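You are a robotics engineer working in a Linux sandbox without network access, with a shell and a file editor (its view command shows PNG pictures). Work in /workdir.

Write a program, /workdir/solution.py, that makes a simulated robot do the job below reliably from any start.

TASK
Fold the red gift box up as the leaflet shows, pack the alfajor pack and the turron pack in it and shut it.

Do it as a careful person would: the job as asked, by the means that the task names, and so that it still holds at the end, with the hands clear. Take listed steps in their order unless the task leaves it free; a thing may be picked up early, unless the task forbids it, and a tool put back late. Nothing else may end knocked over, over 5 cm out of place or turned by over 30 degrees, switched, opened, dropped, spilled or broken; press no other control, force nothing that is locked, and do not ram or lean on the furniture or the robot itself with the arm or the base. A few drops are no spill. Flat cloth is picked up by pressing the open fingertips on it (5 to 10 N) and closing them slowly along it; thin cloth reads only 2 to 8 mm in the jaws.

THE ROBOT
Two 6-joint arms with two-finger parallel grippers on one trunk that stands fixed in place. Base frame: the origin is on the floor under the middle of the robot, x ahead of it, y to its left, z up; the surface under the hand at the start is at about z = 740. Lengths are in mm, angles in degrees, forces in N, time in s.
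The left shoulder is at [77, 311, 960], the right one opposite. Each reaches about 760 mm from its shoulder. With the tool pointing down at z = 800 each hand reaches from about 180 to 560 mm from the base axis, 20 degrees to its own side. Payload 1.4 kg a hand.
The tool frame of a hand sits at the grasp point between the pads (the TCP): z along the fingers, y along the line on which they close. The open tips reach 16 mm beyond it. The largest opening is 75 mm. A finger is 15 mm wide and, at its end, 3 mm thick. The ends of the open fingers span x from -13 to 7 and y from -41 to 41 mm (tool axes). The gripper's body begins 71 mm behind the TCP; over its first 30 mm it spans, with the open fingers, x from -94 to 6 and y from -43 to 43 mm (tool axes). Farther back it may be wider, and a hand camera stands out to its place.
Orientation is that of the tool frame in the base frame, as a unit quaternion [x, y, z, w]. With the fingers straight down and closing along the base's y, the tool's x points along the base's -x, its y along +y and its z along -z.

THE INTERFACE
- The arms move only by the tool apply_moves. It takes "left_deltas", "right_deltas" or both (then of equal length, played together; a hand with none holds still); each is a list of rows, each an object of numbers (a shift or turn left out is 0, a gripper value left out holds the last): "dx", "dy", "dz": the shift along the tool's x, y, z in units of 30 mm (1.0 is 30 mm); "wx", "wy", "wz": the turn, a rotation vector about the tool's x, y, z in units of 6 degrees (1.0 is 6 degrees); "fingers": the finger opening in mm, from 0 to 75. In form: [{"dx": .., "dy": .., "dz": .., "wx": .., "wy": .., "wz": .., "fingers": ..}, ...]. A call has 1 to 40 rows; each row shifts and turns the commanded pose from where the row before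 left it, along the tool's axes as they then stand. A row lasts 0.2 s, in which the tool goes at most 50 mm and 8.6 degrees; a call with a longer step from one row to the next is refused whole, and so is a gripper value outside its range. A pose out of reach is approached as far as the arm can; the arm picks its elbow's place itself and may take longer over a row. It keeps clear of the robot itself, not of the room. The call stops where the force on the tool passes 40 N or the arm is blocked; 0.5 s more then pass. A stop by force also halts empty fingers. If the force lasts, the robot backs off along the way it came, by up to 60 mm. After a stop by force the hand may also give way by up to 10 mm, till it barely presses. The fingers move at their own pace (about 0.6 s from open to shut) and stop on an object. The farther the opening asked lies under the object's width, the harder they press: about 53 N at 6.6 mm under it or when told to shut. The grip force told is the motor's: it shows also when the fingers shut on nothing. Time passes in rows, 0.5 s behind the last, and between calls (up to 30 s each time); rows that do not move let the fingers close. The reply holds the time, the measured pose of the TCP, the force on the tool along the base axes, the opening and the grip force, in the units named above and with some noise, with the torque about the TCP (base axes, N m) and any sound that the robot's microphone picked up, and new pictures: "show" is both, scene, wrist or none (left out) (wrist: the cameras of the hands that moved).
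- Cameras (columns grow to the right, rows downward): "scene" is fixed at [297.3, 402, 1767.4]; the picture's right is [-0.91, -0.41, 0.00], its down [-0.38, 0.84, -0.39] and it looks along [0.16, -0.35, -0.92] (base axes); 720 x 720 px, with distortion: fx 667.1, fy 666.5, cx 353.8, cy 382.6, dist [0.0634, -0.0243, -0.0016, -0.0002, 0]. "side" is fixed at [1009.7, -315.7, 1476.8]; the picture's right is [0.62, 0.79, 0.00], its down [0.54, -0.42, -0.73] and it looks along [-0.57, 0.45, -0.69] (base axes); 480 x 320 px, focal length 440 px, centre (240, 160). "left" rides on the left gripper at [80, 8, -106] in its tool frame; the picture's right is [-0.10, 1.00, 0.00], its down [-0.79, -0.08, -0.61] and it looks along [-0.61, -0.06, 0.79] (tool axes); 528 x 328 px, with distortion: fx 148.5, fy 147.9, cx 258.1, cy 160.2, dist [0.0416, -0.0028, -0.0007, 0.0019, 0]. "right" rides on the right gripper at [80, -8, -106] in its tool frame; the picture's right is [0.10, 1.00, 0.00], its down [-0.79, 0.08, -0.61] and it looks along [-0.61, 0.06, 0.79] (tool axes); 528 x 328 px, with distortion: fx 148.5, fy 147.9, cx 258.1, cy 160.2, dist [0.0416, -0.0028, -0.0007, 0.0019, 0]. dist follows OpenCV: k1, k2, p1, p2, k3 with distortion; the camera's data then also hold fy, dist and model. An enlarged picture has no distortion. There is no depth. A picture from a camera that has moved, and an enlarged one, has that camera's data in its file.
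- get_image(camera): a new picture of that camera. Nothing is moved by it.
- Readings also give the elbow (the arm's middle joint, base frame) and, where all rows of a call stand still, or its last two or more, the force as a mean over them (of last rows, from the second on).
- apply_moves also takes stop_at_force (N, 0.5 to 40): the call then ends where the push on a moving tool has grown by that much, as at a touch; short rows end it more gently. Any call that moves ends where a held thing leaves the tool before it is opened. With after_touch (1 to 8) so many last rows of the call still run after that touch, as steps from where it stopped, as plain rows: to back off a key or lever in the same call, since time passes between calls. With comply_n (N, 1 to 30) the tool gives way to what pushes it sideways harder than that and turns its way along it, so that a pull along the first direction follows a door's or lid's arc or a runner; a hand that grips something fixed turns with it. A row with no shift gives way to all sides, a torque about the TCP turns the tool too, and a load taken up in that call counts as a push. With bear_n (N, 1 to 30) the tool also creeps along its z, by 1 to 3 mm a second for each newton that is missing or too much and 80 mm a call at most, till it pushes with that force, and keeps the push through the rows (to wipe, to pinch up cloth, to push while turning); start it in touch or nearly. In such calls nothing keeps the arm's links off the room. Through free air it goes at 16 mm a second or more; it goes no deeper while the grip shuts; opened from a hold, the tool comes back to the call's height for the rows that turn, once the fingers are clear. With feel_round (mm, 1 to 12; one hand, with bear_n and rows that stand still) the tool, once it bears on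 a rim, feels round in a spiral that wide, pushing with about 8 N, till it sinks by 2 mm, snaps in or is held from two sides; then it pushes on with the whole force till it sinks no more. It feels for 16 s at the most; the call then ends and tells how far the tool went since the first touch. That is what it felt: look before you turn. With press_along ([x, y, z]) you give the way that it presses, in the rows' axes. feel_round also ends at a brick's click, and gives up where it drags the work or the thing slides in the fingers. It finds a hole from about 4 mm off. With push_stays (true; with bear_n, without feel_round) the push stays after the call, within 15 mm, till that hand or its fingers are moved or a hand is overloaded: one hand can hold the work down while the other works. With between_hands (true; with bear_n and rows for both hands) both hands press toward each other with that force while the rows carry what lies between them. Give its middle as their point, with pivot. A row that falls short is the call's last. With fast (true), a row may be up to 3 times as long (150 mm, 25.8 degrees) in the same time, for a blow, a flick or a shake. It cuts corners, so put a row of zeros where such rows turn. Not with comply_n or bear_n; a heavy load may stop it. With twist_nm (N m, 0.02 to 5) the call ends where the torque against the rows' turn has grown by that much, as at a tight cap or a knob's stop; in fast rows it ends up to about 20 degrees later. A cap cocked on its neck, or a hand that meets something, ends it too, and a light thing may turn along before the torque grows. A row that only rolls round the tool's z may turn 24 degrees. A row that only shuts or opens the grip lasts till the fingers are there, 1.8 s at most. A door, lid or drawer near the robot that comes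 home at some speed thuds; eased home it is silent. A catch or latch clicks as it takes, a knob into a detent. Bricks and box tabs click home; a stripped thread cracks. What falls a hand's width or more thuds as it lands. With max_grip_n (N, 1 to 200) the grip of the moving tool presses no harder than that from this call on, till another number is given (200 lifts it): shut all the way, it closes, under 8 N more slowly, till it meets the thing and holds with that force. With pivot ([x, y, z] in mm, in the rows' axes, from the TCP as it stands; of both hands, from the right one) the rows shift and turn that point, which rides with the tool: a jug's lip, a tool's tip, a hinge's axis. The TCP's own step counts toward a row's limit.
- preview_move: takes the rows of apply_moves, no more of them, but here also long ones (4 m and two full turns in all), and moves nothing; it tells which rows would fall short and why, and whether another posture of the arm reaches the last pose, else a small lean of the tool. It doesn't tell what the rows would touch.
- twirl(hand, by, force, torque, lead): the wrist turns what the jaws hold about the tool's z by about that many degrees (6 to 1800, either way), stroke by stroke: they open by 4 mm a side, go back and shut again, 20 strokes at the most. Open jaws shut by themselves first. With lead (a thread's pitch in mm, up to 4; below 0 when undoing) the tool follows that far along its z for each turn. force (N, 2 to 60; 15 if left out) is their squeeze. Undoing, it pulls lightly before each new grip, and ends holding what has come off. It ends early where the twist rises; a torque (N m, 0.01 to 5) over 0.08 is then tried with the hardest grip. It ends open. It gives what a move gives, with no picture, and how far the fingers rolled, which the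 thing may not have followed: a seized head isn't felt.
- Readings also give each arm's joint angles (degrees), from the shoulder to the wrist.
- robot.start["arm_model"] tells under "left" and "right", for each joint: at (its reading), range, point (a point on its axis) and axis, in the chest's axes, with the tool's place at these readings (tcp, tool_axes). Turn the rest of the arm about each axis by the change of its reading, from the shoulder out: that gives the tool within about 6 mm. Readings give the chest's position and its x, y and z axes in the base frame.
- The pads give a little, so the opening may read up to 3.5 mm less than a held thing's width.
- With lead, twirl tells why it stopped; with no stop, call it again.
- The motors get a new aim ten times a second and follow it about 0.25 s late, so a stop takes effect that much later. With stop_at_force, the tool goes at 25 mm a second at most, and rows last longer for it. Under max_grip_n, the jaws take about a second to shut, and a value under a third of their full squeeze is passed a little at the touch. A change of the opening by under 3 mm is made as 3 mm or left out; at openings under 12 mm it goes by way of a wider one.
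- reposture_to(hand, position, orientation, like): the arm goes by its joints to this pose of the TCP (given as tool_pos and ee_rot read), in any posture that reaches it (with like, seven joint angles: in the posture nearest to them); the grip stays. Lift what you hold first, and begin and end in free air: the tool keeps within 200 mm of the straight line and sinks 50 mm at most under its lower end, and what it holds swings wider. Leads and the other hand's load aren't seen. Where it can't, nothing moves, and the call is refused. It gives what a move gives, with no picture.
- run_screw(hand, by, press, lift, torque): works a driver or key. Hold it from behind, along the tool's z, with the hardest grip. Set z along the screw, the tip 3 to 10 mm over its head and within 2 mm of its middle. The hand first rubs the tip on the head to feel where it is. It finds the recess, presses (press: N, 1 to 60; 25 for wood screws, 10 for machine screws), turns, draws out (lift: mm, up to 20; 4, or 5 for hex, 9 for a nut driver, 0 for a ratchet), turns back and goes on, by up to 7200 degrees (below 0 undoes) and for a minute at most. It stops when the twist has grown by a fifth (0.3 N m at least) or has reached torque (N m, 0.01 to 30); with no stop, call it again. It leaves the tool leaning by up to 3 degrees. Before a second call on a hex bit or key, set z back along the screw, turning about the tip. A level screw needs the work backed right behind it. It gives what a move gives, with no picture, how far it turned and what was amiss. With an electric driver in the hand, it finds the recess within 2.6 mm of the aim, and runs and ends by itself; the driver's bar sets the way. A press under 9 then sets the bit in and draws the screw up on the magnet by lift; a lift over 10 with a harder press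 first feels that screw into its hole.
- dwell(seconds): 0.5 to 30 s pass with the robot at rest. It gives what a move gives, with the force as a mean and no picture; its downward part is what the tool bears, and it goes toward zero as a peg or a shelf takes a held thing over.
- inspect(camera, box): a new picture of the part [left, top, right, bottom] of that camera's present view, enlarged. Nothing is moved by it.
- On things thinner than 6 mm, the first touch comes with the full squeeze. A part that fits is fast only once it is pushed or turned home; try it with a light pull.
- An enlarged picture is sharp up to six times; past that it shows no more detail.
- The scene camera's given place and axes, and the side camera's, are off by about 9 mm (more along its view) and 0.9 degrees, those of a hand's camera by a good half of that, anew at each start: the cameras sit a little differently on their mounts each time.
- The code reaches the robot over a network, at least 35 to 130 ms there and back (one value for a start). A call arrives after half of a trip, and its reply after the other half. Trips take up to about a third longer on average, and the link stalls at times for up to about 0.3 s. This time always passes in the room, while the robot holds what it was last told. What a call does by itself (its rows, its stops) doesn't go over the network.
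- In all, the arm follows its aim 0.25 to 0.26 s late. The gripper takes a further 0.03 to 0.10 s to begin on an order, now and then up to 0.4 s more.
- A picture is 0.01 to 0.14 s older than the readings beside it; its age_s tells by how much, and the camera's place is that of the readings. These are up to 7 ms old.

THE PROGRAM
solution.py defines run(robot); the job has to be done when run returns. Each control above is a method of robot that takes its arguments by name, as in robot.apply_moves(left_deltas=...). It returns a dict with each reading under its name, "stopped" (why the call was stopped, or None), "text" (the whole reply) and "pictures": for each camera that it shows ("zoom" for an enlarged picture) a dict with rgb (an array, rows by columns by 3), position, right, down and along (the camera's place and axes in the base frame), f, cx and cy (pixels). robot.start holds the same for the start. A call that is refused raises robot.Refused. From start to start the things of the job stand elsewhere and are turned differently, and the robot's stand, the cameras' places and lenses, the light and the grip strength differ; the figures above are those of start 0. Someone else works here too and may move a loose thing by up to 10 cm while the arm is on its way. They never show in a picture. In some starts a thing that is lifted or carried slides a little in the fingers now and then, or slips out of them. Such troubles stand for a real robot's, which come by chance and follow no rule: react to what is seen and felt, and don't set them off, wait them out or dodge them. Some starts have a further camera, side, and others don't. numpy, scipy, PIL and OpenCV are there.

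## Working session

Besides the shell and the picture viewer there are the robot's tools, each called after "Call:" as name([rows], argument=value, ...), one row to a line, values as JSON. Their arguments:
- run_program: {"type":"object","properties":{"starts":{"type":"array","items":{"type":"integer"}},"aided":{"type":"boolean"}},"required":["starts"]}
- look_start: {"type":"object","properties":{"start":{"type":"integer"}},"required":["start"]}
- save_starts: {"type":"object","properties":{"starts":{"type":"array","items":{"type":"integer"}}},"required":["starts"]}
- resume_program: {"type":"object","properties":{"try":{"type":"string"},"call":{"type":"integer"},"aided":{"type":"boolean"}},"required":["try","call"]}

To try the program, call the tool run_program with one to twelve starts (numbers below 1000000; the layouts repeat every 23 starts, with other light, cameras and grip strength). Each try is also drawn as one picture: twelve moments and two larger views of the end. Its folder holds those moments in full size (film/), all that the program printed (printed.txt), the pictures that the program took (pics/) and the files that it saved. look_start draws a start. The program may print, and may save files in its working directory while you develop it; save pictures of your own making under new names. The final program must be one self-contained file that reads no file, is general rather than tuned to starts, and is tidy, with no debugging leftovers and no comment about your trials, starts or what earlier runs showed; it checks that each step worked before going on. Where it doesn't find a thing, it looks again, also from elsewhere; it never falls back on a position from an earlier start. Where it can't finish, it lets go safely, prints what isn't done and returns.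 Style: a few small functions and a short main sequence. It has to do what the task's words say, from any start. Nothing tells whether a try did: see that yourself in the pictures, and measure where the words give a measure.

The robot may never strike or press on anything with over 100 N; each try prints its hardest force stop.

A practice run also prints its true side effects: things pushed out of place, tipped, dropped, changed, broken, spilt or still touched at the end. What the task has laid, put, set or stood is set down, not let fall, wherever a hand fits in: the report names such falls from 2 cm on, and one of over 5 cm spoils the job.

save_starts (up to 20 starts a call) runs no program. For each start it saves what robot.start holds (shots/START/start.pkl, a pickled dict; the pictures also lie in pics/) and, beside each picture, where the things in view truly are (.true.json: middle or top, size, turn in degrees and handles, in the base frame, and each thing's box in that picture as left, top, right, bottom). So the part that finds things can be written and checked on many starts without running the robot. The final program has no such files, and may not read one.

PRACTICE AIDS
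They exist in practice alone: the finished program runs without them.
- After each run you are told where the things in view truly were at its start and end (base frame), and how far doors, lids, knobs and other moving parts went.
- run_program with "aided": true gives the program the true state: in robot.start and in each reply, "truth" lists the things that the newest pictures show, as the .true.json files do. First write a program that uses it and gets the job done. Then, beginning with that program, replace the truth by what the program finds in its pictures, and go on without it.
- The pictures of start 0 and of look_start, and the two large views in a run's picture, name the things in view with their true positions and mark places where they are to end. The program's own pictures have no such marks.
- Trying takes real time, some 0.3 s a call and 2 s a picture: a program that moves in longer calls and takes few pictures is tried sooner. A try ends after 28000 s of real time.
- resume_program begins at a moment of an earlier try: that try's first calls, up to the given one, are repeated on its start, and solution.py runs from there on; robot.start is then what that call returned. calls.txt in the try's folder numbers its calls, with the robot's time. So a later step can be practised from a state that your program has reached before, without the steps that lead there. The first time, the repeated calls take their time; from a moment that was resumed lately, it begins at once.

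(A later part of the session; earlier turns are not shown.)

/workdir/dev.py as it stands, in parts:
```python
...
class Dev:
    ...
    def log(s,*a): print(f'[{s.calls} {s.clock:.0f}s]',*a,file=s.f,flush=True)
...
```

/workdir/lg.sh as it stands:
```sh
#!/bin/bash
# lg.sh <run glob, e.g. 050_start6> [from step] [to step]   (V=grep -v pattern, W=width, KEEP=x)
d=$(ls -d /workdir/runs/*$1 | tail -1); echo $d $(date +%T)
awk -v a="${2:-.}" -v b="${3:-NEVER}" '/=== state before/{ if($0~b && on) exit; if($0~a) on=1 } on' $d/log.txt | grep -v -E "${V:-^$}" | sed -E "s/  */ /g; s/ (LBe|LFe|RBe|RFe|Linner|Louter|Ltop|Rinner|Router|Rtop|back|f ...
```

```bash
cd /workdir && ./lg.sh 058_start97 close_right_side close_left | sed -n '/\[229/,/FAILED/p' | cut -c1-150; echo;  ./lg.sh 058_start98 close_left_side pack_alf | sed -E 's/ (R)(inner|top|wing)=[0-9]+//g' | sed -n '15,/FAILED/p' | cut -c1-150
```

```text
[205 336s] scene fit [439.8 138.2] -82.9 [229, 229] {'back': 71}
[206 336s] truth ([423.0, 140.0, 741.0], -84.0, 0) back=75 front=70 LBe=76 LFe=78 RBe=74 RFe=77
[206 336s] hand fit [436.3 137.8] -83.2 82 {'back': 72}
[207 339s] L tip [368.2 153.7 773.7] off [1.3 -0. 2.2] F [0.9 -0.1 0.5] w 2.2
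[208 343s] L tip [375. 70.6 858. ] off [0.5 -1.8 0.8] F [-0.8 0.8 2.1] w 2.2
[209 343s] truth ([422.0, 94.0, 822.0], -84.0, 59) back=71 front=73 LBe=76 LFe=78 RBe=77 RFe=78 Router=59
[211 352s] L tip [308.7 199.9 817. ] off [-0.2 -0.5 -0.9] F [0.6 0.3 1.4] w 30.2
[212 352s] truth ([420.0, 142.0, 742.0], -85.0, 0) back=70 front=76 LBe=76 LFe=78 RBe=74 RFe=76 Router=29
[212 352s] scene fit [436.6 140.4] -83.9 [248, 273] {'back': 66, 'right outer': 3}
[213 354s] L tip [351.6 191.1 811.5] off [-1.7 -3.7 2.5] F [-0.1 -0.4 1.1] w 54.0
[214 354s] truth ([420.0, 142.0, 742.0], -85.0, 0) back=70 front=76 LBe=76 LFe=78 RBe=74 RFe=76 Router=29
[214 354s] scene fit [436.4 140.5] -83.9 [237, 237] {'back': 66}
[215 354s] truth ([420.0, 142.0, 742.0], -85.0, 0) back=70 front=76 LBe=76 LFe=78 RBe=74 RFe=76 Router=29
[215 354s] hand fit [433.5 139.4] -83.8 93 {'back': 67}
[216 357s] L tip [364.5 156.6 771.4] off [0.2 0.6 -0.1] F [0.1 0.4 0. ] w 2.2
[217 361s] L tip [373.6 73.4 857.6] off [-0.9 1. 0.3] F [-0.8 1.7 0.3] w 2.2
[218 361s] truth ([420.0, 96.0, 822.0], -84.0, 60) back=70 front=74 LBe=76 LFe=78 RBe=76 RFe=78 Router=60
[220 370s] L tip [306.8 200.4 818.8] off [-2.1 0. 1. ] F [0.1 -0.9 0.2] w 30.2
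[221 370s] truth ([420.0, 142.0, 741.0], -85.0, 0) back=69 front=76 LBe=76 LFe=78 RBe=74 RFe=76 Router=31
[221 370s] scene fit [436.8 140.6] -83.5 [239, 266] {'back': 65, 'right outer': 30}
[222 373s] R tip [458.4 -97.1 792.6] off [2.3 2.9 1.2] F [-0.4 0.6 0.7] w 0.0
[222 373s] L tip [428.5 208.9 821. ] off [-0.8 1.7 -0.2] F [-0.8 -0.4 -0.4] w 0.0
[223 373s] truth ([420.0, 142.0, 741.0], -85.0, 0) back=69 front=76 LBe=76 LFe=78 Router=31
[223 373s] scene fit [436.8 140.6] -83.5 [219, 219] {'back': 65}
[224 373s] truth ([420.0, 142.0, 741.0], -85.0, 0) back=69 front=76 LBe=76 LFe=78 Router=31
[224 373s] hand fit [437.5 144.4] -84.0 121 {'back': 67}
[225 376s] R tip [448.8 -50.1 774.2] off [-1.2 0.5 -1. ] F [-0.7 -1.6 0.6] w 0.0
[226 378s] L tip [434.6 162.9 748.2] off [-0.8 -1.4 1.7] F [-0.1 0.2 1.7] w 0.0
[227 379s] L tip [433.6 166. 745.6] off [-1.7 1.7 -0.9] F [0.4 1.4 5.8] w 0.0
[228 380s] L tip [433.4 166. 746.1] off [-2. 1.7 -0.5] F [-1. 0.6 11.3] w 0.0
[229 381s] L tip [433.7 165.8 746.8] off [-1.7 1.5 0.2] F [-1.9 2.8 19.3] w 0.0
[229 381s] drop [-0.3] [True, True, True]
[230 388s] R tip [467.9 73.8 807. ] off [-1.4 1.5 0.6] F [-0.5 -2.2 4.8] w 47.3
[231 388s] truth ([420.0, 142.0, 741.0], -85.0, 0) back=68 front=72 LBe=76 LFe=78 RBe=113 RFe=112 Rinner=24 Router=96 Rtop=53
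[232 390s] L tip [428.1 218.7 823.4] off [-1.8 1.8 -1.9] F [0.1 -0.1 -0.8] w 0.0
[233 393s] L tip [418.1 182.7 832.9] off [0.9 1.4 -3.4] F [-0.5 1. 0.4] w 19.9
[234 396s] L tip [433.9 183.1 807.1] off [-0.3 0.1 3.6] F [-0.8 1.7 13.9] w 19.9
[235 396s] truth ([420.0, 142.0, 741.0], -85.0, 0) back=67 LBe=76 LFe=79 RBe=99 Rinner=33 Rtop=54
[236 401s] L tip [450.1 184.4 810.2] off [2.9 -0.1 6.6] F [-2. 3.6 16.6] w 19.9
[237 401s] truth ([420.0, 142.0, 741.0], -85.0, 0) LBe=81 LFe=77 Rinner=33 Rtop=55
[238 405s] R tip [469.7 68.2 760.9] off [0. 0.5 -0.5] F [-1.1 -1.6 4.2] w 33.3
[239 405s] truth ([420.0, 143.0, 741.0], -85.0, 0) LBe=82 LFe=77 Rtop=67
[240 407s] R tip [472.5 57.5 762.5] off [1.7 -0.1 2.5] F [1.1 0.7 3.4] w 8.4
[241 407s] truth ([420.0, 143.0, 741.0], -85.0, 0) LBe=82 LFe=77 Rinner=112 Rtop=68
[242 409s] R tip [472. 57.5 762.1] off [1.2 -0.1 2.1] F [-0.4 0.8 3.1] w 8.4
[243 410s] R tip [472. 57.6 762.2] off [1.2 -0. 7.2] F [-2.6 -3.2 11. ] w 8.4
[244 410s] R tip [473.2 58.5 763.9] off [2.4 0.9 8.9] F [-2.9 -3.5 17.4] w 8.7
[245 412s] R tip [473. 58.3 763. ] off [2.2 0.7 8. ] F [-3.7 -3.7 18.4] w 8.4
[246 413s] R tip [473.2 61.2 764.8] off [2.4 3.5 9.8] F [-0.1 -0.1 22. ] w 8.4
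[247 414s] R tip [472.9 60.1 763.9] off [2.1 2.5 8.9] F [-2.4 -1.3 26.2] w 8.4
[248 415s] R tip [473.8 58.3 762.3] off [3. 0.7 7.3] F [-3.9 -4.1 27.6] w 8.7
[249 416s] R tip [471.3 56.5 757.7] off [0.5 -1.1 2.7] F [-4.6 -4.7 27. ] w 8.7
[250 417s] R tip [469.6 55.5 755.6] off [-1.2 -2.1 0.6] F [-5.2 -5.8 30.8] w 8.7
[251 418s] R tip [470.3 55.8 756. ] off [-0.5 -1.8 1. ] F [-4.5 -3.1 33.2] w 8.4
[252 419s] R tip [471.5 58.2 758.4] off [0.7 0.6 3.4] F [-0.7 1.4 36.7] w 8.4
[253 423s] R tip [471.8 57.8 762.3] off [1. 0.2 2.3] F [1.4 0.8 2.6] w 8.4
[254 423s] truth ([420.0, 143.0, 741.0], -85.0, 0) LBe=83 LFe=77 Rinner=112 Rtop=68
[255 425s] R tip [471.4 57.4 761.5] off [0.6 -0.3 1.5] F [0.7 0.3 1.3] w 8.4
[256 426s] R tip [472.5 58.2 762.8] off [1.7 0.6 7.8] F [-2.2 -2.2 11.4] w 8.4
[257 426s] R tip [474.1 58.9 764.4] off [3.3 1.3 9.4] F [-0.5 -1.4 16.3] w 8.4
[258 428s] R tip [472.7 57.7 762.4] off [1.9 0.1 7.4] F [-5.7 -6.4 19.9] w 8.7
[259 429s] R tip [473.3 58.9 763.5] off [2.5 1.3 8.5] F [-5.8 -5.4 25.6] w 8.4
[260 430s] R tip [474.1 60.6 764.7] off [3.3 3. 9.7] F [-2.3 -1.9 27.5] w 8.4
[261 431s] R tip [473.6 58.9 762.8] off [2.8 1.3 7.8] F [-4.4 -3.4 29.7] w 8.7
[262 432s] R tip [471.1 58. 759.7] off [0.3 0.4 4.7] F [-1.6 -0.3 28.1] w 8.4
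[263 433s] R tip [471. 56.4 756.8] off [0.2 -1.2 1.8] F [-2.5 0.1 29. ] w 8.4
[264 434s] R tip [471.1 54.9 755.8] off [0.4 -2.7 0.8] F [-6.5 -4.6 34.8] w 8.7
[265 437s] R tip [468.9 59.1 836.2] off [-1.9 1.5 -3.8] F [0.2 0.1 -0.2] w 29.4
[266 437s] truth ([420.0, 143.0, 741.0], -85.0, 0) LBe=84 LFe=77 Rinner=78 Rwing=-2 Rtop=48
[266 437s] FAILED close_right_side the tabs did not click home

[287 473s] R tip [440.2 -25. 831.5] off [-1.6 3.1 1.5] F [0. 0.2 1. ] w 39.6
[288 473s] truth ([456.0, 37.0, 741.0], -87.0, 0) Louter=29
[288 473s] scene fit [435.3 63.7] -85.7 [154, 153] {}
[289 473s] truth ([456.0, 37.0, 741.0], -87.0, 0) Louter=29
[290 473s] truth ([456.0, 37.0, 741.0], -87.0, 0) Louter=29
[290 473s] hand fit [439.3 64.6] -85.2 148 {}
[291 476s] L tip [414.4 258.5 776.8] off [-0.6 0. 0.9] F [1.5 0.4 0. ] w 0.0
[291 476s] R tip [435.9 -23.5 789.4] off [1. 2.3 5.4] F [-2.1 0.3 17.2] w 8.7
[292 482s] L tip [452.6 141.4 802.2] off [-4.4 -0.1 -4.2] F [-0.6 0.1 2. ] w 47.2
[293 487s] L tip [456.7 143.9 761.6] off [0.1 -2.1 0.2] F [-0.5 0. 2.4] w 33.5
[294 487s] truth ([457.0, 37.0, 741.0], -87.0, 0) Linner=55 Ltop=98
[295 488s] L tip [458.7 155.9 763.3] off [3. -0.3 3.3] F [-2.1 -0.2 4. ] w 8.6
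[296 488s] truth ([458.0, 36.0, 741.0], -88.0, 0) Linner=110 Ltop=70
[297 490s] L tip [458.7 155.9 763.3] off [3. -0.3 3.3] F [-2. -0.2 3.9] w 8.6
[298 491s] L tip [459.3 155.8 763.6] off [3.6 -0.4 8.6] F [-6.8 1.4 13.3] w 8.6
[299 492s] L tip [459.7 155.6 763.7] off [4. -0.5 8.7] F [-9.9 2.1 18.6] w 8.6
[300 493s] L tip [459.2 156.3 762.1] off [3.4 0.1 7.1] F [-9.3 2.5 15.5] w 8.6
[301 494s] L tip [461.3 155.4 763.9] off [5.6 -0.7 8.9] F [-7.8 1.6 21.2] w 8.6
[302 495s] L tip [460.2 156.3 762.6] off [4.5 0.2 7.6] F [-11.9 2.7 25.4] w 8.6
[303 496s] L tip [460.5 155.9 762. ] off [4.8 -0.2 7. ] F [-8.8 0.4 25.9] w 8.6
[304 497s] L tip [459.2 156.8 759.7] off [3.4 0.6 4.7] F [-7.7 2.2 25.8] w 8.7
[305 498s] L tip [458.5 156.8 758.5] off [2.8 0.6 3.5] F [-8. 1. 27.7] w 8.6
[306 499s] L tip [457.4 157.8 757.4] off [1.7 1.7 2.4] F [-9.1 1.1 32. ] w 8.6
[307 500s] L tip [457.3 157.9 757.8] off [1.5 1.7 2.8] F [-6.6 1.1 31.7] w 8.6
[308 501s] L tip [458.7 157.5 758.6] off [2.9 1.3 3.6] F [-4.6 1.5 35.8] w 8.6
[309 506s] L tip [459.4 155. 763.5] off [3.7 -1.2 3.5] F [1.4 -0.9 0.2] w 8.6
[310 506s] truth ([459.0, 36.0, 742.0], -88.0, 0) Linner=106 Ltop=74
[311 507s] L tip [458.8 155.6 762.9] off [3.1 -0.5 2.9] F [0.6 -0.3 -1.3] w 8.6
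[312 508s] L tip [459.5 155.2 762.9] off [3.8 -1. 7.9] F [-4.6 1.1 9.3] w 8.6
[313 509s] L tip [460.4 155.6 763.4] off [4.7 -0.6 8.4] F [-4.8 1.2 13. ] w 8.6
[314 510s] L tip [460.4 156. 762.6] off [4.7 -0.1 7.6] F [-6.9 2.5 15.7] w 8.6
[315 511s] L tip [461.4 155.4 763.6] off [5.7 -0.7 8.6] F [-6.2 1.4 19.3] w 8.7
[316 512s] L tip [460.7 155.7 762.9] off [5. -0.4 7.9] F [-7.9 0.8 21.9] w 8.6
[317 513s] L tip [460.5 155.8 762.5] off [4.8 -0.4 7.5] F [-8.6 1.6 25.3] w 8.7
[318 514s] L tip [459.8 156.3 761.1] off [4.1 0.2 6.1] F [-5.2 0.8 24.7] w 8.7
[319 516s] L tip [457.8 157.5 758.9] off [2.1 1.4 3.9] F [-4.8 0.1 25.2] w 8.7
[320 516s] L tip [456. 158. 756.2] off [0.3 1.9 1.2] F [-8.9 0.7 27.7] w 8.7
[321 518s] L tip [456.8 158.4 756.7] off [1.1 2.3 1.7] F [-6.4 1.2 29. ] w 8.7
[322 519s] L tip [457.7 157.6 757.6] off [2. 1.4 2.6] F [-2.8 0.5 31.2] w 8.7
[323 520s] L tip [458.2 157.4 757.8] off [2.5 1.2 2.8] F [-4.3 -1. 35.1] w 8.7
[324 523s] L tip [455.4 157.1 839.5] off [-0.3 0.9 -0.5] F [-0.1 0.8 -1. ] w 29.7
[325 523s] truth ([460.0, 36.0, 741.0], -88.0, 0) Linner=102 Ltop=77
[325 523s] FAILED close_left_side the tabs did not click home
```

```bash
cd /workdir && cat > sides.py <<'E'
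import sys,glob,re
for st,s in(('close_right_side','R'),('close_left_side','L')):
  print(st)
  for d in sorted(sum((glob.glob(f'runs/{r}*') for r in sys.argv[1:]),[])):
    L=open(d+'/log.txt').read()
    m=re.search(f'before {st}(.*?)(=== state|$)',L,re.S)
    if not m: continue
    ls=m[1].split('FAILED close_right_side the tabs')[0].split('FAILED close_left_side the tabs')[0].split('\n')
    k=next((i for i,l in enumerate(ls) if f'{s} tip' in l and re.search(r'w 4[5-9]',l) and float(re.search(r'tip \[ *\S+ +\S+ +([\d.]+)',l)[1])<815 and i>10 and ' 0.0' not in l[-6:]),None)
    if k is None: continue
    out=[]; g=lambda l,n:(re.search(f' {n}=(-?\\d+)',l) or [0,'?'])[1]
    F=None
    for l in ls[k:]:
        if 'truth' in l: out.append('/'.join(g(l,s+n) for n in('outer','top','inner'))+(f"(f{g(l,'front')} b{g(l,'back')})" if s=='R' and len(out) in(0,2) else ''))
        elif 'click' in l: out.append('CLICK')
        elif f'{s} tip' in l:
            v=[float(x) for x in re.search(r'F \[(.*?)\]',l)[1].split()]
            if out and out[-1]=='CLICK': out[-1]+=f'{v[0]:.0f},{v[1]:.0f},{v[2]:.0f}'
    print(' ',d[5:].replace('start',''),' '.join(out))
E
python3 sides.py 056 058
```

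```text
close_right_side
  056_1 95/54/25(f73 b71) 90/57/30 90/58/29(f85 b91) 90/91/62 90/70/110 CLICK-3,-2,20 90/80/99
  056_11 95/52/17(f73 b71) 90/60/19 90/62/18(f85 b91) 90/92/63 90/68/112 CLICK-2,-1,30 90/83/96
  056_13 95/52/18(f73 b71) 90/58/23 90/61/21(f83 b91) 90/88/66 90/68/112 90/75/106 CLICK-4,0,20 90/80/99
  056_2 94/56/24(f74 b74) 90/61/28 90/62/27(f86 b91) 89/90/66 90/70/110 CLICK-3,-2,9 90/80/99
  056_22 95/52/25(f73 b71) 90/57/28 90/60/27(f84 b91) 90/90/65 90/68/112 CLICK-4,2,26 90/81/98
  056_3 96/51/26(f72 b70) 90/56/31 90/60/30(f83 b91) 90/81/76 90/69/111 CLICK-4,-3,19 90/80/99
  056_4 95/52/25(f73 b71) 90/57/29 90/60/28(f84 b91) 89/88/68 90/70/110 CLICK-2,-1,16 90/80/99
  058_100 95/52/16(f73 b70) 90/58/21 90/63/20(f84 b91) 90/90/66 90/68/112 CLICK-0,2,31 90/84/95
  058_101 95/51/26(f73 b70) 90/56/29 90/58/29(f83 b91) 90/89/64 90/68/112 CLICK-1,1,34 90/81/98
  058_102 95/52/27(f72 b72) 90/59/28 90/61/27(f? b91) 90/88/65 90/69/111 CLICK-2,-2,15 90/80/100
  058_104 95/53/20(f74 b71) 90/58/24 90/61/22(f83 b91) 90/86/70 90/67/113 CLICK0,4,36 90/82/97
  058_106 95/52/19(f73 b71) 90/59/22 90/62/21(f84 b91) 90/90/63 90/70/110 CLICK1,0,17 90/82/98
  058_107 95/52/18(f73 b70) 90/57/23 90/61/21(f83 b91) 90/70/86 90/69/111 90/74/106 CLICK-5,-3,18 90/80/99
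  058_108 95/52/24(f73 b69) 90/56/29 90/57/28(f83 b91) 89/76/81 90/68/112 CLICK-0,3,27 90/81/98
  058_110 95/53/25(f73 b72) 90/59/28 90/61/27(f83 b91) 90/90/64 90/70/110 CLICK-2,-1,17 90/80/99
  058_92 95/52/23(f73 b70) 90/57/27 90/59/26(f83 b91) 90/83/71 90/69/111 CLICK-3,-1,21 90/80/99
  058_97 96/53/24(f72 b68) 90/54/33 90/55/33(f? b91) 90/67/88 90/68/112 90/68/112 87/48/78
  058_98 95/52/24(f73 b71) 90/57/29 90/60/28(f82 b91) 90/77/79 90/68/112 CLICK-4,-1,35 90/82/98
  058_99 95/50/17(f72 b70) 90/59/18 90/62/17(f85 b91) 90/89/64 90/68/112 CLICK2,2,21 90/80/99
close_left_side
  056_1 89/98/55 90/71/109 CLICK-4,1,13 90/81/98
  056_11 89/98/57 90/70/110 CLICK-7,1,16 90/84/95
  056_13 89/98/56 90/72/108 90/75/105 90/78/101
  056_2 89/98/56 90/72/108 CLICK-4,1,5 90/80/99
  056_22 89/98/57 90/69/111 CLICK-7,2,16 90/82/97
  056_3 89/98/59 90/68/112 CLICK-8,-1,15 90/82/98
  056_4 90/99/55 90/68/112 CLICK-5,0,8 90/81/99
  058_100 89/98/56 90/71/109 CLICK-5,0,7 90/80/99
  058_101 90/98/55 90/72/108 CLICK-8,1,16 90/83/96
  058_102 89/98/56 90/69/111 CLICK-7,2,13 90/81/98
  058_104 89/98/57 90/72/109 CLICK-7,2,14 90/84/95
  058_106 89/98/57 90/71/109 CLICK-5,2,12 90/82/98
  058_107 89/98/56 90/72/108 CLICK-8,-0,17 90/86/93
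  058_108 90/99/58 90/69/112 CLICK-7,1,16 90/82/97
  058_110 89/98/57 90/71/109 CLICK-6,-2,15 90/84/96
  058_92 89/98/56 90/72/108 CLICK-5,2,13 90/82/98
  058_97 89/98/57 90/72/109 CLICK-8,2,17 90/89/90
  058_98 89/98/55 90/70/110 90/74/106 90/77/102
  058_99 89/98/58 90/73/107 CLICK-4,-0,14 90/82/98
```

```bash
cd /workdir; wc -l src/*.py; cat src/a_geo.py src/c_arm.py src/z_main.py
```

```text
  133 src/a_geo.py
  246 src/b_vis.py
  227 src/c_arm.py
  226 src/d_job.py
  415 src/e_fold.py
   90 src/f_pack.py
  135 src/g_lid.py
   58 src/z_main.py
 1530 total
"""Fold the red gift box as its leaflet shows, pack the alfajor and the turron in it and shut it."""
import re
from contextlib import suppress
from itertools import product, zip_longest
from typing import NamedTuple

import cv2
import numpy as np
from scipy.ndimage import map_coordinates
from scipy.optimize import least_squares
from scipy.signal import fftconvolve
from scipy.spatial import cKDTree
from scipy.spatial.transform import Rotation

TABLE = 740.0
CARD = 3.0
X, Y, Z = np.eye(3)


class Failed(Exception):
    """A step did not work and the job cannot go on."""


# ---------------------------------------------------------------- poses (4 x 4 matrices, mm and degrees)

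def sin(degrees):
    return np.sin(np.radians(degrees))


def cos(degrees):
    return np.cos(np.radians(degrees))


def unit(v):
    return np.asarray(v, float) / np.linalg.norm(v)


def pose(shift=(0, 0, 0), turn=(0, 0, 0)):
    T = np.eye(4)
    T[:3, :3] = cv2.Rodrigues(np.radians(np.asarray(turn, float)))[0]
    T[:3, 3] = shift
    return T


def about(point, turn):
    """A turn round an axis through the point."""
    return pose(point, turn) @ pose(-np.asarray(point, float))


def on_table(x, y, yaw):
    return pose((x, y, TABLE), yaw * Z)


def place(T, points):
    return np.asarray(points, float) @ T[:3, :3].T + T[:3, 3]


def step(A, B):
    """Shift and turn from A to B, in A's axes."""
    D = inv(A) @ B
    return D[:3, 3], Rotation.from_matrix(D[:3, :3]).as_rotvec(degrees=True)


def yaw_of(T):
    return np.degrees(np.arctan2(T[1, 0], T[0, 0]))


def is_near(A, B, slack):
    """Whether two poses are within so many millimetres, and a quarter as many degrees, of each other."""
    return (np.linalg.norm(step(A, B), axis=1) < (slack, slack / 4)).all()


def wrap(angle):
    return (angle + 180) % 360 - 180


def first_good(options, merit, enough):
    """The first option with enough merit, else the one with the most."""
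    best = (-np.inf, None)
    for option in options:
        best = max(best, (merit(option), option), key=lambda rated: rated[0])
        if best[0] >= enough:
            break
    return best[1]


inv = np.linalg.inv


# ---------------------------------------------------------------- the box
# Box axes: origin under the middle of the floor, x along its length, y toward the lid, z up.
# A panel is (parent, point on its crease, way it points when flat, outline on the flat blank).

def mirrored(half):
    return half + [(-x, y) for x, y in reversed(half)]


def make_panels():
    wall = [(90.8, 59), (90.8, 124)]
    ear = [(90, 62.7), (144.7, 62.7), (144.7, 105.8), (120.3, 119.7), (90, 121.8)]
    wing = [(82, 125.8), (96, 130.5), (109.4, 138.2), (123.5, 153.6), (137.4, 176), (137.4, 212), (82, 231.3)]
    panels = {
        "floor": (None, (0, 0), Y, mirrored([(93.2, -59), (93.2, 59)])),
        "front": ("floor", (0, -59), -Y, mirrored([(x, -y) for x, y in wall] + [(10.6, -124), (7.5, -116.5), (1, -113.5)])),
        "back": ("floor", (0, 59), Y, mirrored(wall)),
        "lid": ("back", (0, 124.2), Y, mirrored([(82.4, 124.2), (82.4, 238.8)])),
        "flap": ("lid", (0, 239), Y, mirrored([(77.1, 239), (77.1, 275), (74.3, 286), (66.5, 293.8), (54.5, 296.4)])),
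    }
    for name, s in (("left", -1), ("right", 1)):
        for part, parent, crease, outline in (
                ("front ear", "front", 90, [(x, -y) for x, y in ear]),
                ("back ear", "back", 90, ear),
                ("outer", "floor", 93.2, [(93.2, -60.3), (158.6, -60.3), (158.6, 60.3), (93.2, 60.3)]),
                ("top", name + " outer", 158.3, [(158.3, -56.4), (165.1, -56.1), (165.1, 56.1), (158.3, 56.4)]),
                ("inner", name + " top", 165.1, [(165.1, -56.1), (228, -53), (228, 53), (165.1, 56.1)]),
                ("wing", "lid", 82, wing)):
            panels[f"{name} {part}"] = (parent, (s * crease, 0), s * X, [(s * x, y) for x, y in outline])
    return panels


PANELS = make_panels()
OUTLINES = {name: np.array([(x, y, CARD / 2) for x, y in panel[3]]) for name, panel in PANELS.items()}
BLANK = np.concatenate(list(OUTLINES.values()))


def fold(box, angles):
    """Where each panel of the flat blank gets to, with the box at this pose and these creases bent."""
    frames = {None: box}
    for name, (parent, crease, way, _) in PANELS.items():
        frames[name] = frames[parent]
        if angles.get(name):
            frames[name] = frames[parent] @ about((*crease, CARD / 2), angles[name] * np.array([way[1], -way[0], 0]))
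    return frames


# ---------------------------------------------------------------- the arms

LINKS = np.array([(20, 0, 0), (0, 0, 264), (-60, 0, 245), (0, 0, 74), (0, 0, 0), (44, 0, 166.3)])
AXES = np.array([Z, Y, Y, Y, X, Z])
LIMITS = np.array([(-148, -88, 30, -88, -88, -118), (148, 118, 175, 88, 88, 118)])
SPRINGS = np.array([235, 265, 235, 18.5, 18.5, 18.5]) * 1e3  # N mm per radian
UNREAD_SPRINGS = np.repeat([1100e3, 250e3], 3)  # the part of that give which the readings do not show
ERROR_SIZES = np.repeat([3, 3, 20, 2, 6, 1], 3)  # of the joints' zeros, the shoulder's pose and the camera's mount
BODY = [*product((-95, -44, 7), (-47, 0, 47), [-60]), *product([101], (-21, 21), (-106, -134))]  # the gripper's outermost points
HAND = BODY + [*product((-74, -14, 45), [0], [-120]), (-44, 0, -166), *product([0], (-30, 0, 30), (16, -20)), *product([-45], (-40, 40), [-30])]
SLOW, STEADY, FAST = 6, 25, 100  # mm a row


class Goal(NamedTuple):
    """A true pose of the tool, the fingers' opening, and the force that the tips are to put on something at this y of the tool."""
    pose: np.ndarray
    fingers: float = None
    force: np.ndarray = np.zeros(3)
    finger: float = 0


def tool(tip, along, bulge, finger=0):
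    """The tool with its tip at a point; finger is the y of that point on the tool, bulge the way its body stands out."""
    z = unit(along)
    y = unit(np.cross(bulge, z))
    T = pose(tip)
    T[:3, :3] = np.c_[np.cross(y, z), y, z]
    return T @ pose((-1, -finger, -16))


def tip_height(T, opening):
    corners = [(x, y * (opening / 2 + 2.5), 16) for x in (-5, 7) for y in (-1, 1)]
    return place(T, corners)[:, 2].min() - TABLE


def resting(T, opening, height):
    """The pose shifted so that the lowest corner of the fingertips is this high above the table."""
    return pose((height - tip_height(T, opening)) * Z) @ T


def raised(T, by):
    return pose(by * Z) @ T


class Arm:
    """An arm's kinematics, with the errors by which its true poses differ from the ones it reads."""

    def __init__(self, name, side):
        self.name, self.side = name, side
        self.shoulder = np.array([60, 300 * side, 960])
        self.errors = np.zeros(18)
        self.drop = self.rests = 0
        self.command = self.read = self.force = self.opening = None

    def take(self, reading):
        self.read = pose(reading[self.name + "_tool_pos"])
        self.read[:3, :3] = Rotation.from_quat(reading[self.name + "_ee_rot"]).as_matrix()
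        self.force = np.array(reading[self.name + "_contact_force"])
        self.opening = reading[self.name + "_gripper_width"]

    def rest(self):
        """In free air the arm rests about where it was sent, so the mean of such readings tells what it holds for its command."""
        self.rests += 1
        self.command = self.command @ pose(*np.divide(step(self.command, self.read), min(self.rests, 8)))

    def chain(self, joints):
        """The frames of the six joints and of the tool."""
        frames = [pose(self.shoulder)]
        for angle, axis, link in zip(joints, AXES, LINKS):
            frames.append(frames[-1] @ pose(turn=angle * axis) @ pose(link))
        return frames

    def joints(self, T):
        """The joint angles that give this pose; not numbers if it is out of reach."""
        wrist = place(T, -LINKS[5]) - self.shoulder
        bearing = np.degrees(np.arctan2(wrist[1], wrist[0]))
        pitch, roll, spin = Rotation.from_matrix((pose(turn=-bearing * Z) @ T)[:3, :3]).as_euler("YXZ", degrees=True)
        pitch = (pitch + 30) % 360 - 30
        out, up = np.hypot(*wrist[:2]) - 20 - 74 * sin(pitch), wrist[2] - 74 * cos(pitch)
        upper, fore = np.linalg.norm(LINKS[1:3], axis=1)
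        bend = (out ** 2 + up ** 2 - upper ** 2 - fore ** 2) / (2 * upper * fore)
        bend = np.arccos(bend) if abs(bend) < 1 else np.nan
        lift = np.degrees(np.arctan2(out, up) - np.arctan2(fore * np.sin(bend), upper + fore * np.cos(bend)))
        elbow = np.degrees(bend + np.arctan2(60, 245))
        return np.array([bearing, lift, elbow, pitch - lift - elbow, roll, spin])

    def base(self):
        return pose(self.errors[6:9] - self.drop * Z) @ about(self.shoulder, self.errors[9:12])

    def give(self, joints, force, springs, finger=0):
        """How far the soft joints give to a force on the fingertips."""
        *frames, end = self.chain(joints)
        levers = [np.cross(F[:3, :3] @ axis, place(end, (0, finger, 16)) - F[:3, 3]) for F, axis in zip(frames, AXES)]
        return np.degrees(np.array(levers) @ force / springs)

    def placed(self, joints):
        """The tool's true pose at these readings of the joints."""
        return self.base() @ self.chain(joints + self.errors[:6])[-1]

    def true(self, read=None, force=np.zeros(3)):
        joints = self.joints(self.read if read is None else read)
        return self.placed(joints + self.give(joints, force, UNREAD_SPRINGS))

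    def aim(self, goal):
        """The joint angles to ask for, with the lead that the goal's force needs."""
        joints = self.joints(inv(self.base()) @ goal.pose)
        return joints if np.isnan(joints).any() else joints - self.errors[:6] + self.give(joints, goal.force, SPRINGS, goal.finger)

    def room(self, goal):
        """The degrees that the joints have left, or the millimetres that the hand has, at this goal or the worst of these goals."""
        if not isinstance(goal, Goal):
            return min(map(self.room, goal))
        joints = self.aim(goal)
        clear = place(goal.pose, BODY)[:, 2].min() - TABLE + 4
        return np.nan_to_num(np.min([*joints - LIMITS[0], *LIMITS[1] - joints, clear]), nan=-90)

    def reach(self, goal):
        """The joint angles for a goal. Just outside the arm's range the fingertips keep their place, and the hand turns as it must."""
        def miss(joints):
            shift, turn = step(goal.pose @ pose(16 * Z), self.placed(joints - self.give(joints, goal.force, SPRINGS, goal.finger)) @ pose(16 * Z))
            return np.r_[shift, turn / 4]

        if self.room(goal) > 0:
            return self.aim(goal)
        fit = least_squares(miss, LIMITS.mean(0), bounds=LIMITS)
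        dev.log("  stretched", self.name, fit.x, fit.fun * (1, 1, 1, 4, 4, 4))  #D
        if abs(fit.fun).max() > 3 or place(goal.pose, BODY)[:, 2].min() < TABLE - 4:
            raise Failed(f"the {self.name} hand cannot reach {goal.pose[:3, 3].round()}")
        return fit.x

    def rows(self, goal, count):
        """Rows that take the command to the goal, by the joints."""
        poses = [self.chain(q)[-1] for q in np.linspace(self.joints(self.command), self.reach(goal), count + 1)]
        steps = [step(A, B) for A, B in zip(poses, poses[1:])]
        fingers = {} if goal.fingers is None else {"fingers": float(goal.fingers)}
        return [dict(zip(("dx", "dy", "dz", "wx", "wy", "wz"), np.r_[shift / 30, turn / 6].tolist()), **fingers)
                for shift, turn in steps], poses[-1]

    def row_count(self, goal, pace):
        rows, _ = self.rows(goal, 4)
        sizes = np.linalg.norm(np.array([list(row.values())[:6] for row in rows]).reshape(-1, 2, 3), axis=2) * (30, 6)
        return max(1, int(np.ceil(4 * (sizes / (pace, np.interp(pace, (SLOW, STEADY, FAST), (4, 7, 20)))).max() - 0.01)))

    def parked(self, eye):
        """A pose at the robot's side, in which the hand does not hide the middle of the table from a camera at eye."""
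        def aside(goal):
            rays = place(goal.pose, HAND) - eye
            return np.linalg.norm(eye + rays * (TABLE - eye[2]) / rays[:, 2:] - (430, 130, TABLE), axis=1).min()

        ways = [np.array([cos(bearing), self.side * sin(bearing), 0]) for bearing in (47, 70, 95)]
        return first_good((Goal(tool(self.shoulder + 250 * way, -Z, way)) for way in ways), aside, 280)


class Rig:
    """Both arms and the cameras."""

    def __init__(self, robot):
        self.robot = robot
        self.troubles = Failed, robot.Refused
        self.arms = self.left, self.right = Arm("left", 1), Arm("right", -1)
        self.scene_pose = None
        self.clicks = 0
        self.take(robot.start, rebase=True)

    def take(self, reading, rebase=False):
        self.clicks += reading["text"].count("click")
        for arm in self.arms:
            arm.take(reading)
            if rebase:
                arm.command, arm.rests = arm.read, 0

    def move(self, paths, pace=STEADY, holding=True, **options):
        """Take the arms through their goals, in step with each other.

        A move that is cut short has failed, unless the hands hold nothing and only let card slip from between the fingers.
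        """
        rows, legs_done = {arm: [] for arm in paths}, []
        for done, goals in enumerate(zip_longest(*paths.values())):
            legs = [(arm, goal) for arm, goal in zip(paths, goals) if goal]
            count = max(arm.row_count(goal, pace) for arm, goal in legs)
            legs_done += [done] * count
            for arm, goal in legs:
                more, arm.command = arm.rows(goal, count)
                rows[arm] += more
        total = len(legs_done)
        for first in range(0, total, 40):
            deltas = {arm.name + "_deltas": (rows[arm] + [{"dx": 0}] * total)[first:min(first + 40, total)] for arm in paths}
            reply = self.robot.apply_moves(**deltas, fast=pace > STEADY, **options)
            short = reply["stopped"] or "short by" in reply["text"] and "a pose was out of reach"
            self.take(reply, rebase=short)
            dev.moved(self, paths, reply)  #D
            slipped = re.search(r"row (\d+).*held thing left", short or "")
            if slipped and not holding:
                done = legs_done[min(total, first + int(slipped[1])) - 1]
                return self.move({arm: path[done:] or path[-1:] for arm, path in paths.items()}, pace, holding, **options)
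            if short:
                raise Failed("a move was cut short: " + short)
        if pace == FAST:
            for arm in paths:
                arm.rest()

    def wait(self, seconds):
        self.take(self.robot.dwell(seconds=seconds))

    def picture(self, camera):
        """A view with the pose that the robot states for it."""
        reply = self.robot.get_image(camera=camera)
        dev.saw(reply)  #D
        return View(reply["pictures"][camera])

    def scene_view(self):
        view = self.picture("scene")
        view.pose = self.scene_pose
        for arm in self.arms:
            view.overlook(np.array(arm.chain(arm.joints(arm.read)))[:, :3, 3], 70)
        return view

    def hand_view(self, arm):
        view = self.picture(arm.name)
        view.pose = camera_pose(arm, arm.read, view.pose)
        return view


def camera_pose(arm, read, stated):
    return arm.true(read) @ inv(read) @ stated @ pose(arm.errors[12:15], arm.errors[15:])


# ---------------------------------------------------------------- the job

def clear_hands(job):
    """Open the hands, draw them back along their fingers and park them, as far as each of these can be done."""
    rig = job.rig
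    with suppress(*rig.troubles):
        rig.move({arm: [Goal(arm.true(), min(75, arm.opening + 15))] for arm in rig.arms}, holding=False, max_grip_n=200)
    for arm in rig.arms:
        with suppress(*rig.troubles):
            rig.move({arm: within_reach(arm, [[Goal(arm.true() @ pose(-back * Z))] for back in (60, 30, 0)], 1)}, holding=False)
        with suppress(*rig.troubles):
            park(job, arm)


def attempt(job, action, tries=3):
    """Do a step, and begin it anew if it goes wrong. Returns what went wrong last, if it never worked."""
    for again in range(tries):
        try:
            if again and job.box is not None:
                locate(job, [], job.loose)
            return action(job)
        except job.rig.troubles as trouble:
            dev.log("FAILED", action.__name__, trouble)  #D
            reason = str(trouble)
            if action.__name__ not in dev.retry: return reason  #D
            clear_hands(job)
    return reason


def run(robot):
    robot = dev.wrap(robot)  #D
    job = Job(robot)
    steps = [("finding the box", survey),
             ("calibrating the arms", learn_arms),
             ("loosening the front wall", loosen_front),
             ("loosening the tuck flap", loosen_flap),
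             ("raising the back wall", raise_back_wall),
             ("raising the front wall", raise_front_wall),
             ("folding the left ears", fold_left_ears),
             ("folding the right ears", fold_right_ears),
             ("closing the right side", close_right_side),
             ("closing the left side", close_left_side),
             ("packing the alfajor", pack_alfajor),
             ("packing the turron", pack_turron),
             ("folding the tuck flap", fold_flap),
             ("folding the wings", fold_wings),
             ("leading the wings in", lead_wings_in),
             ("shutting the lid", shut_lid)]
    steps = dev.begin(job, [(f.__name__, f) for _, f in steps])  #D
    for done, (name, action) in enumerate(steps):
        dev.save(name, job)  #D
        trouble = attempt(job, action)
        if trouble:
            print(f"Stopped while {name}: {trouble}. Not done: {', '.join(name for name, _ in steps[done:])}.")
            return
    dev.save("end", job)  #D
```

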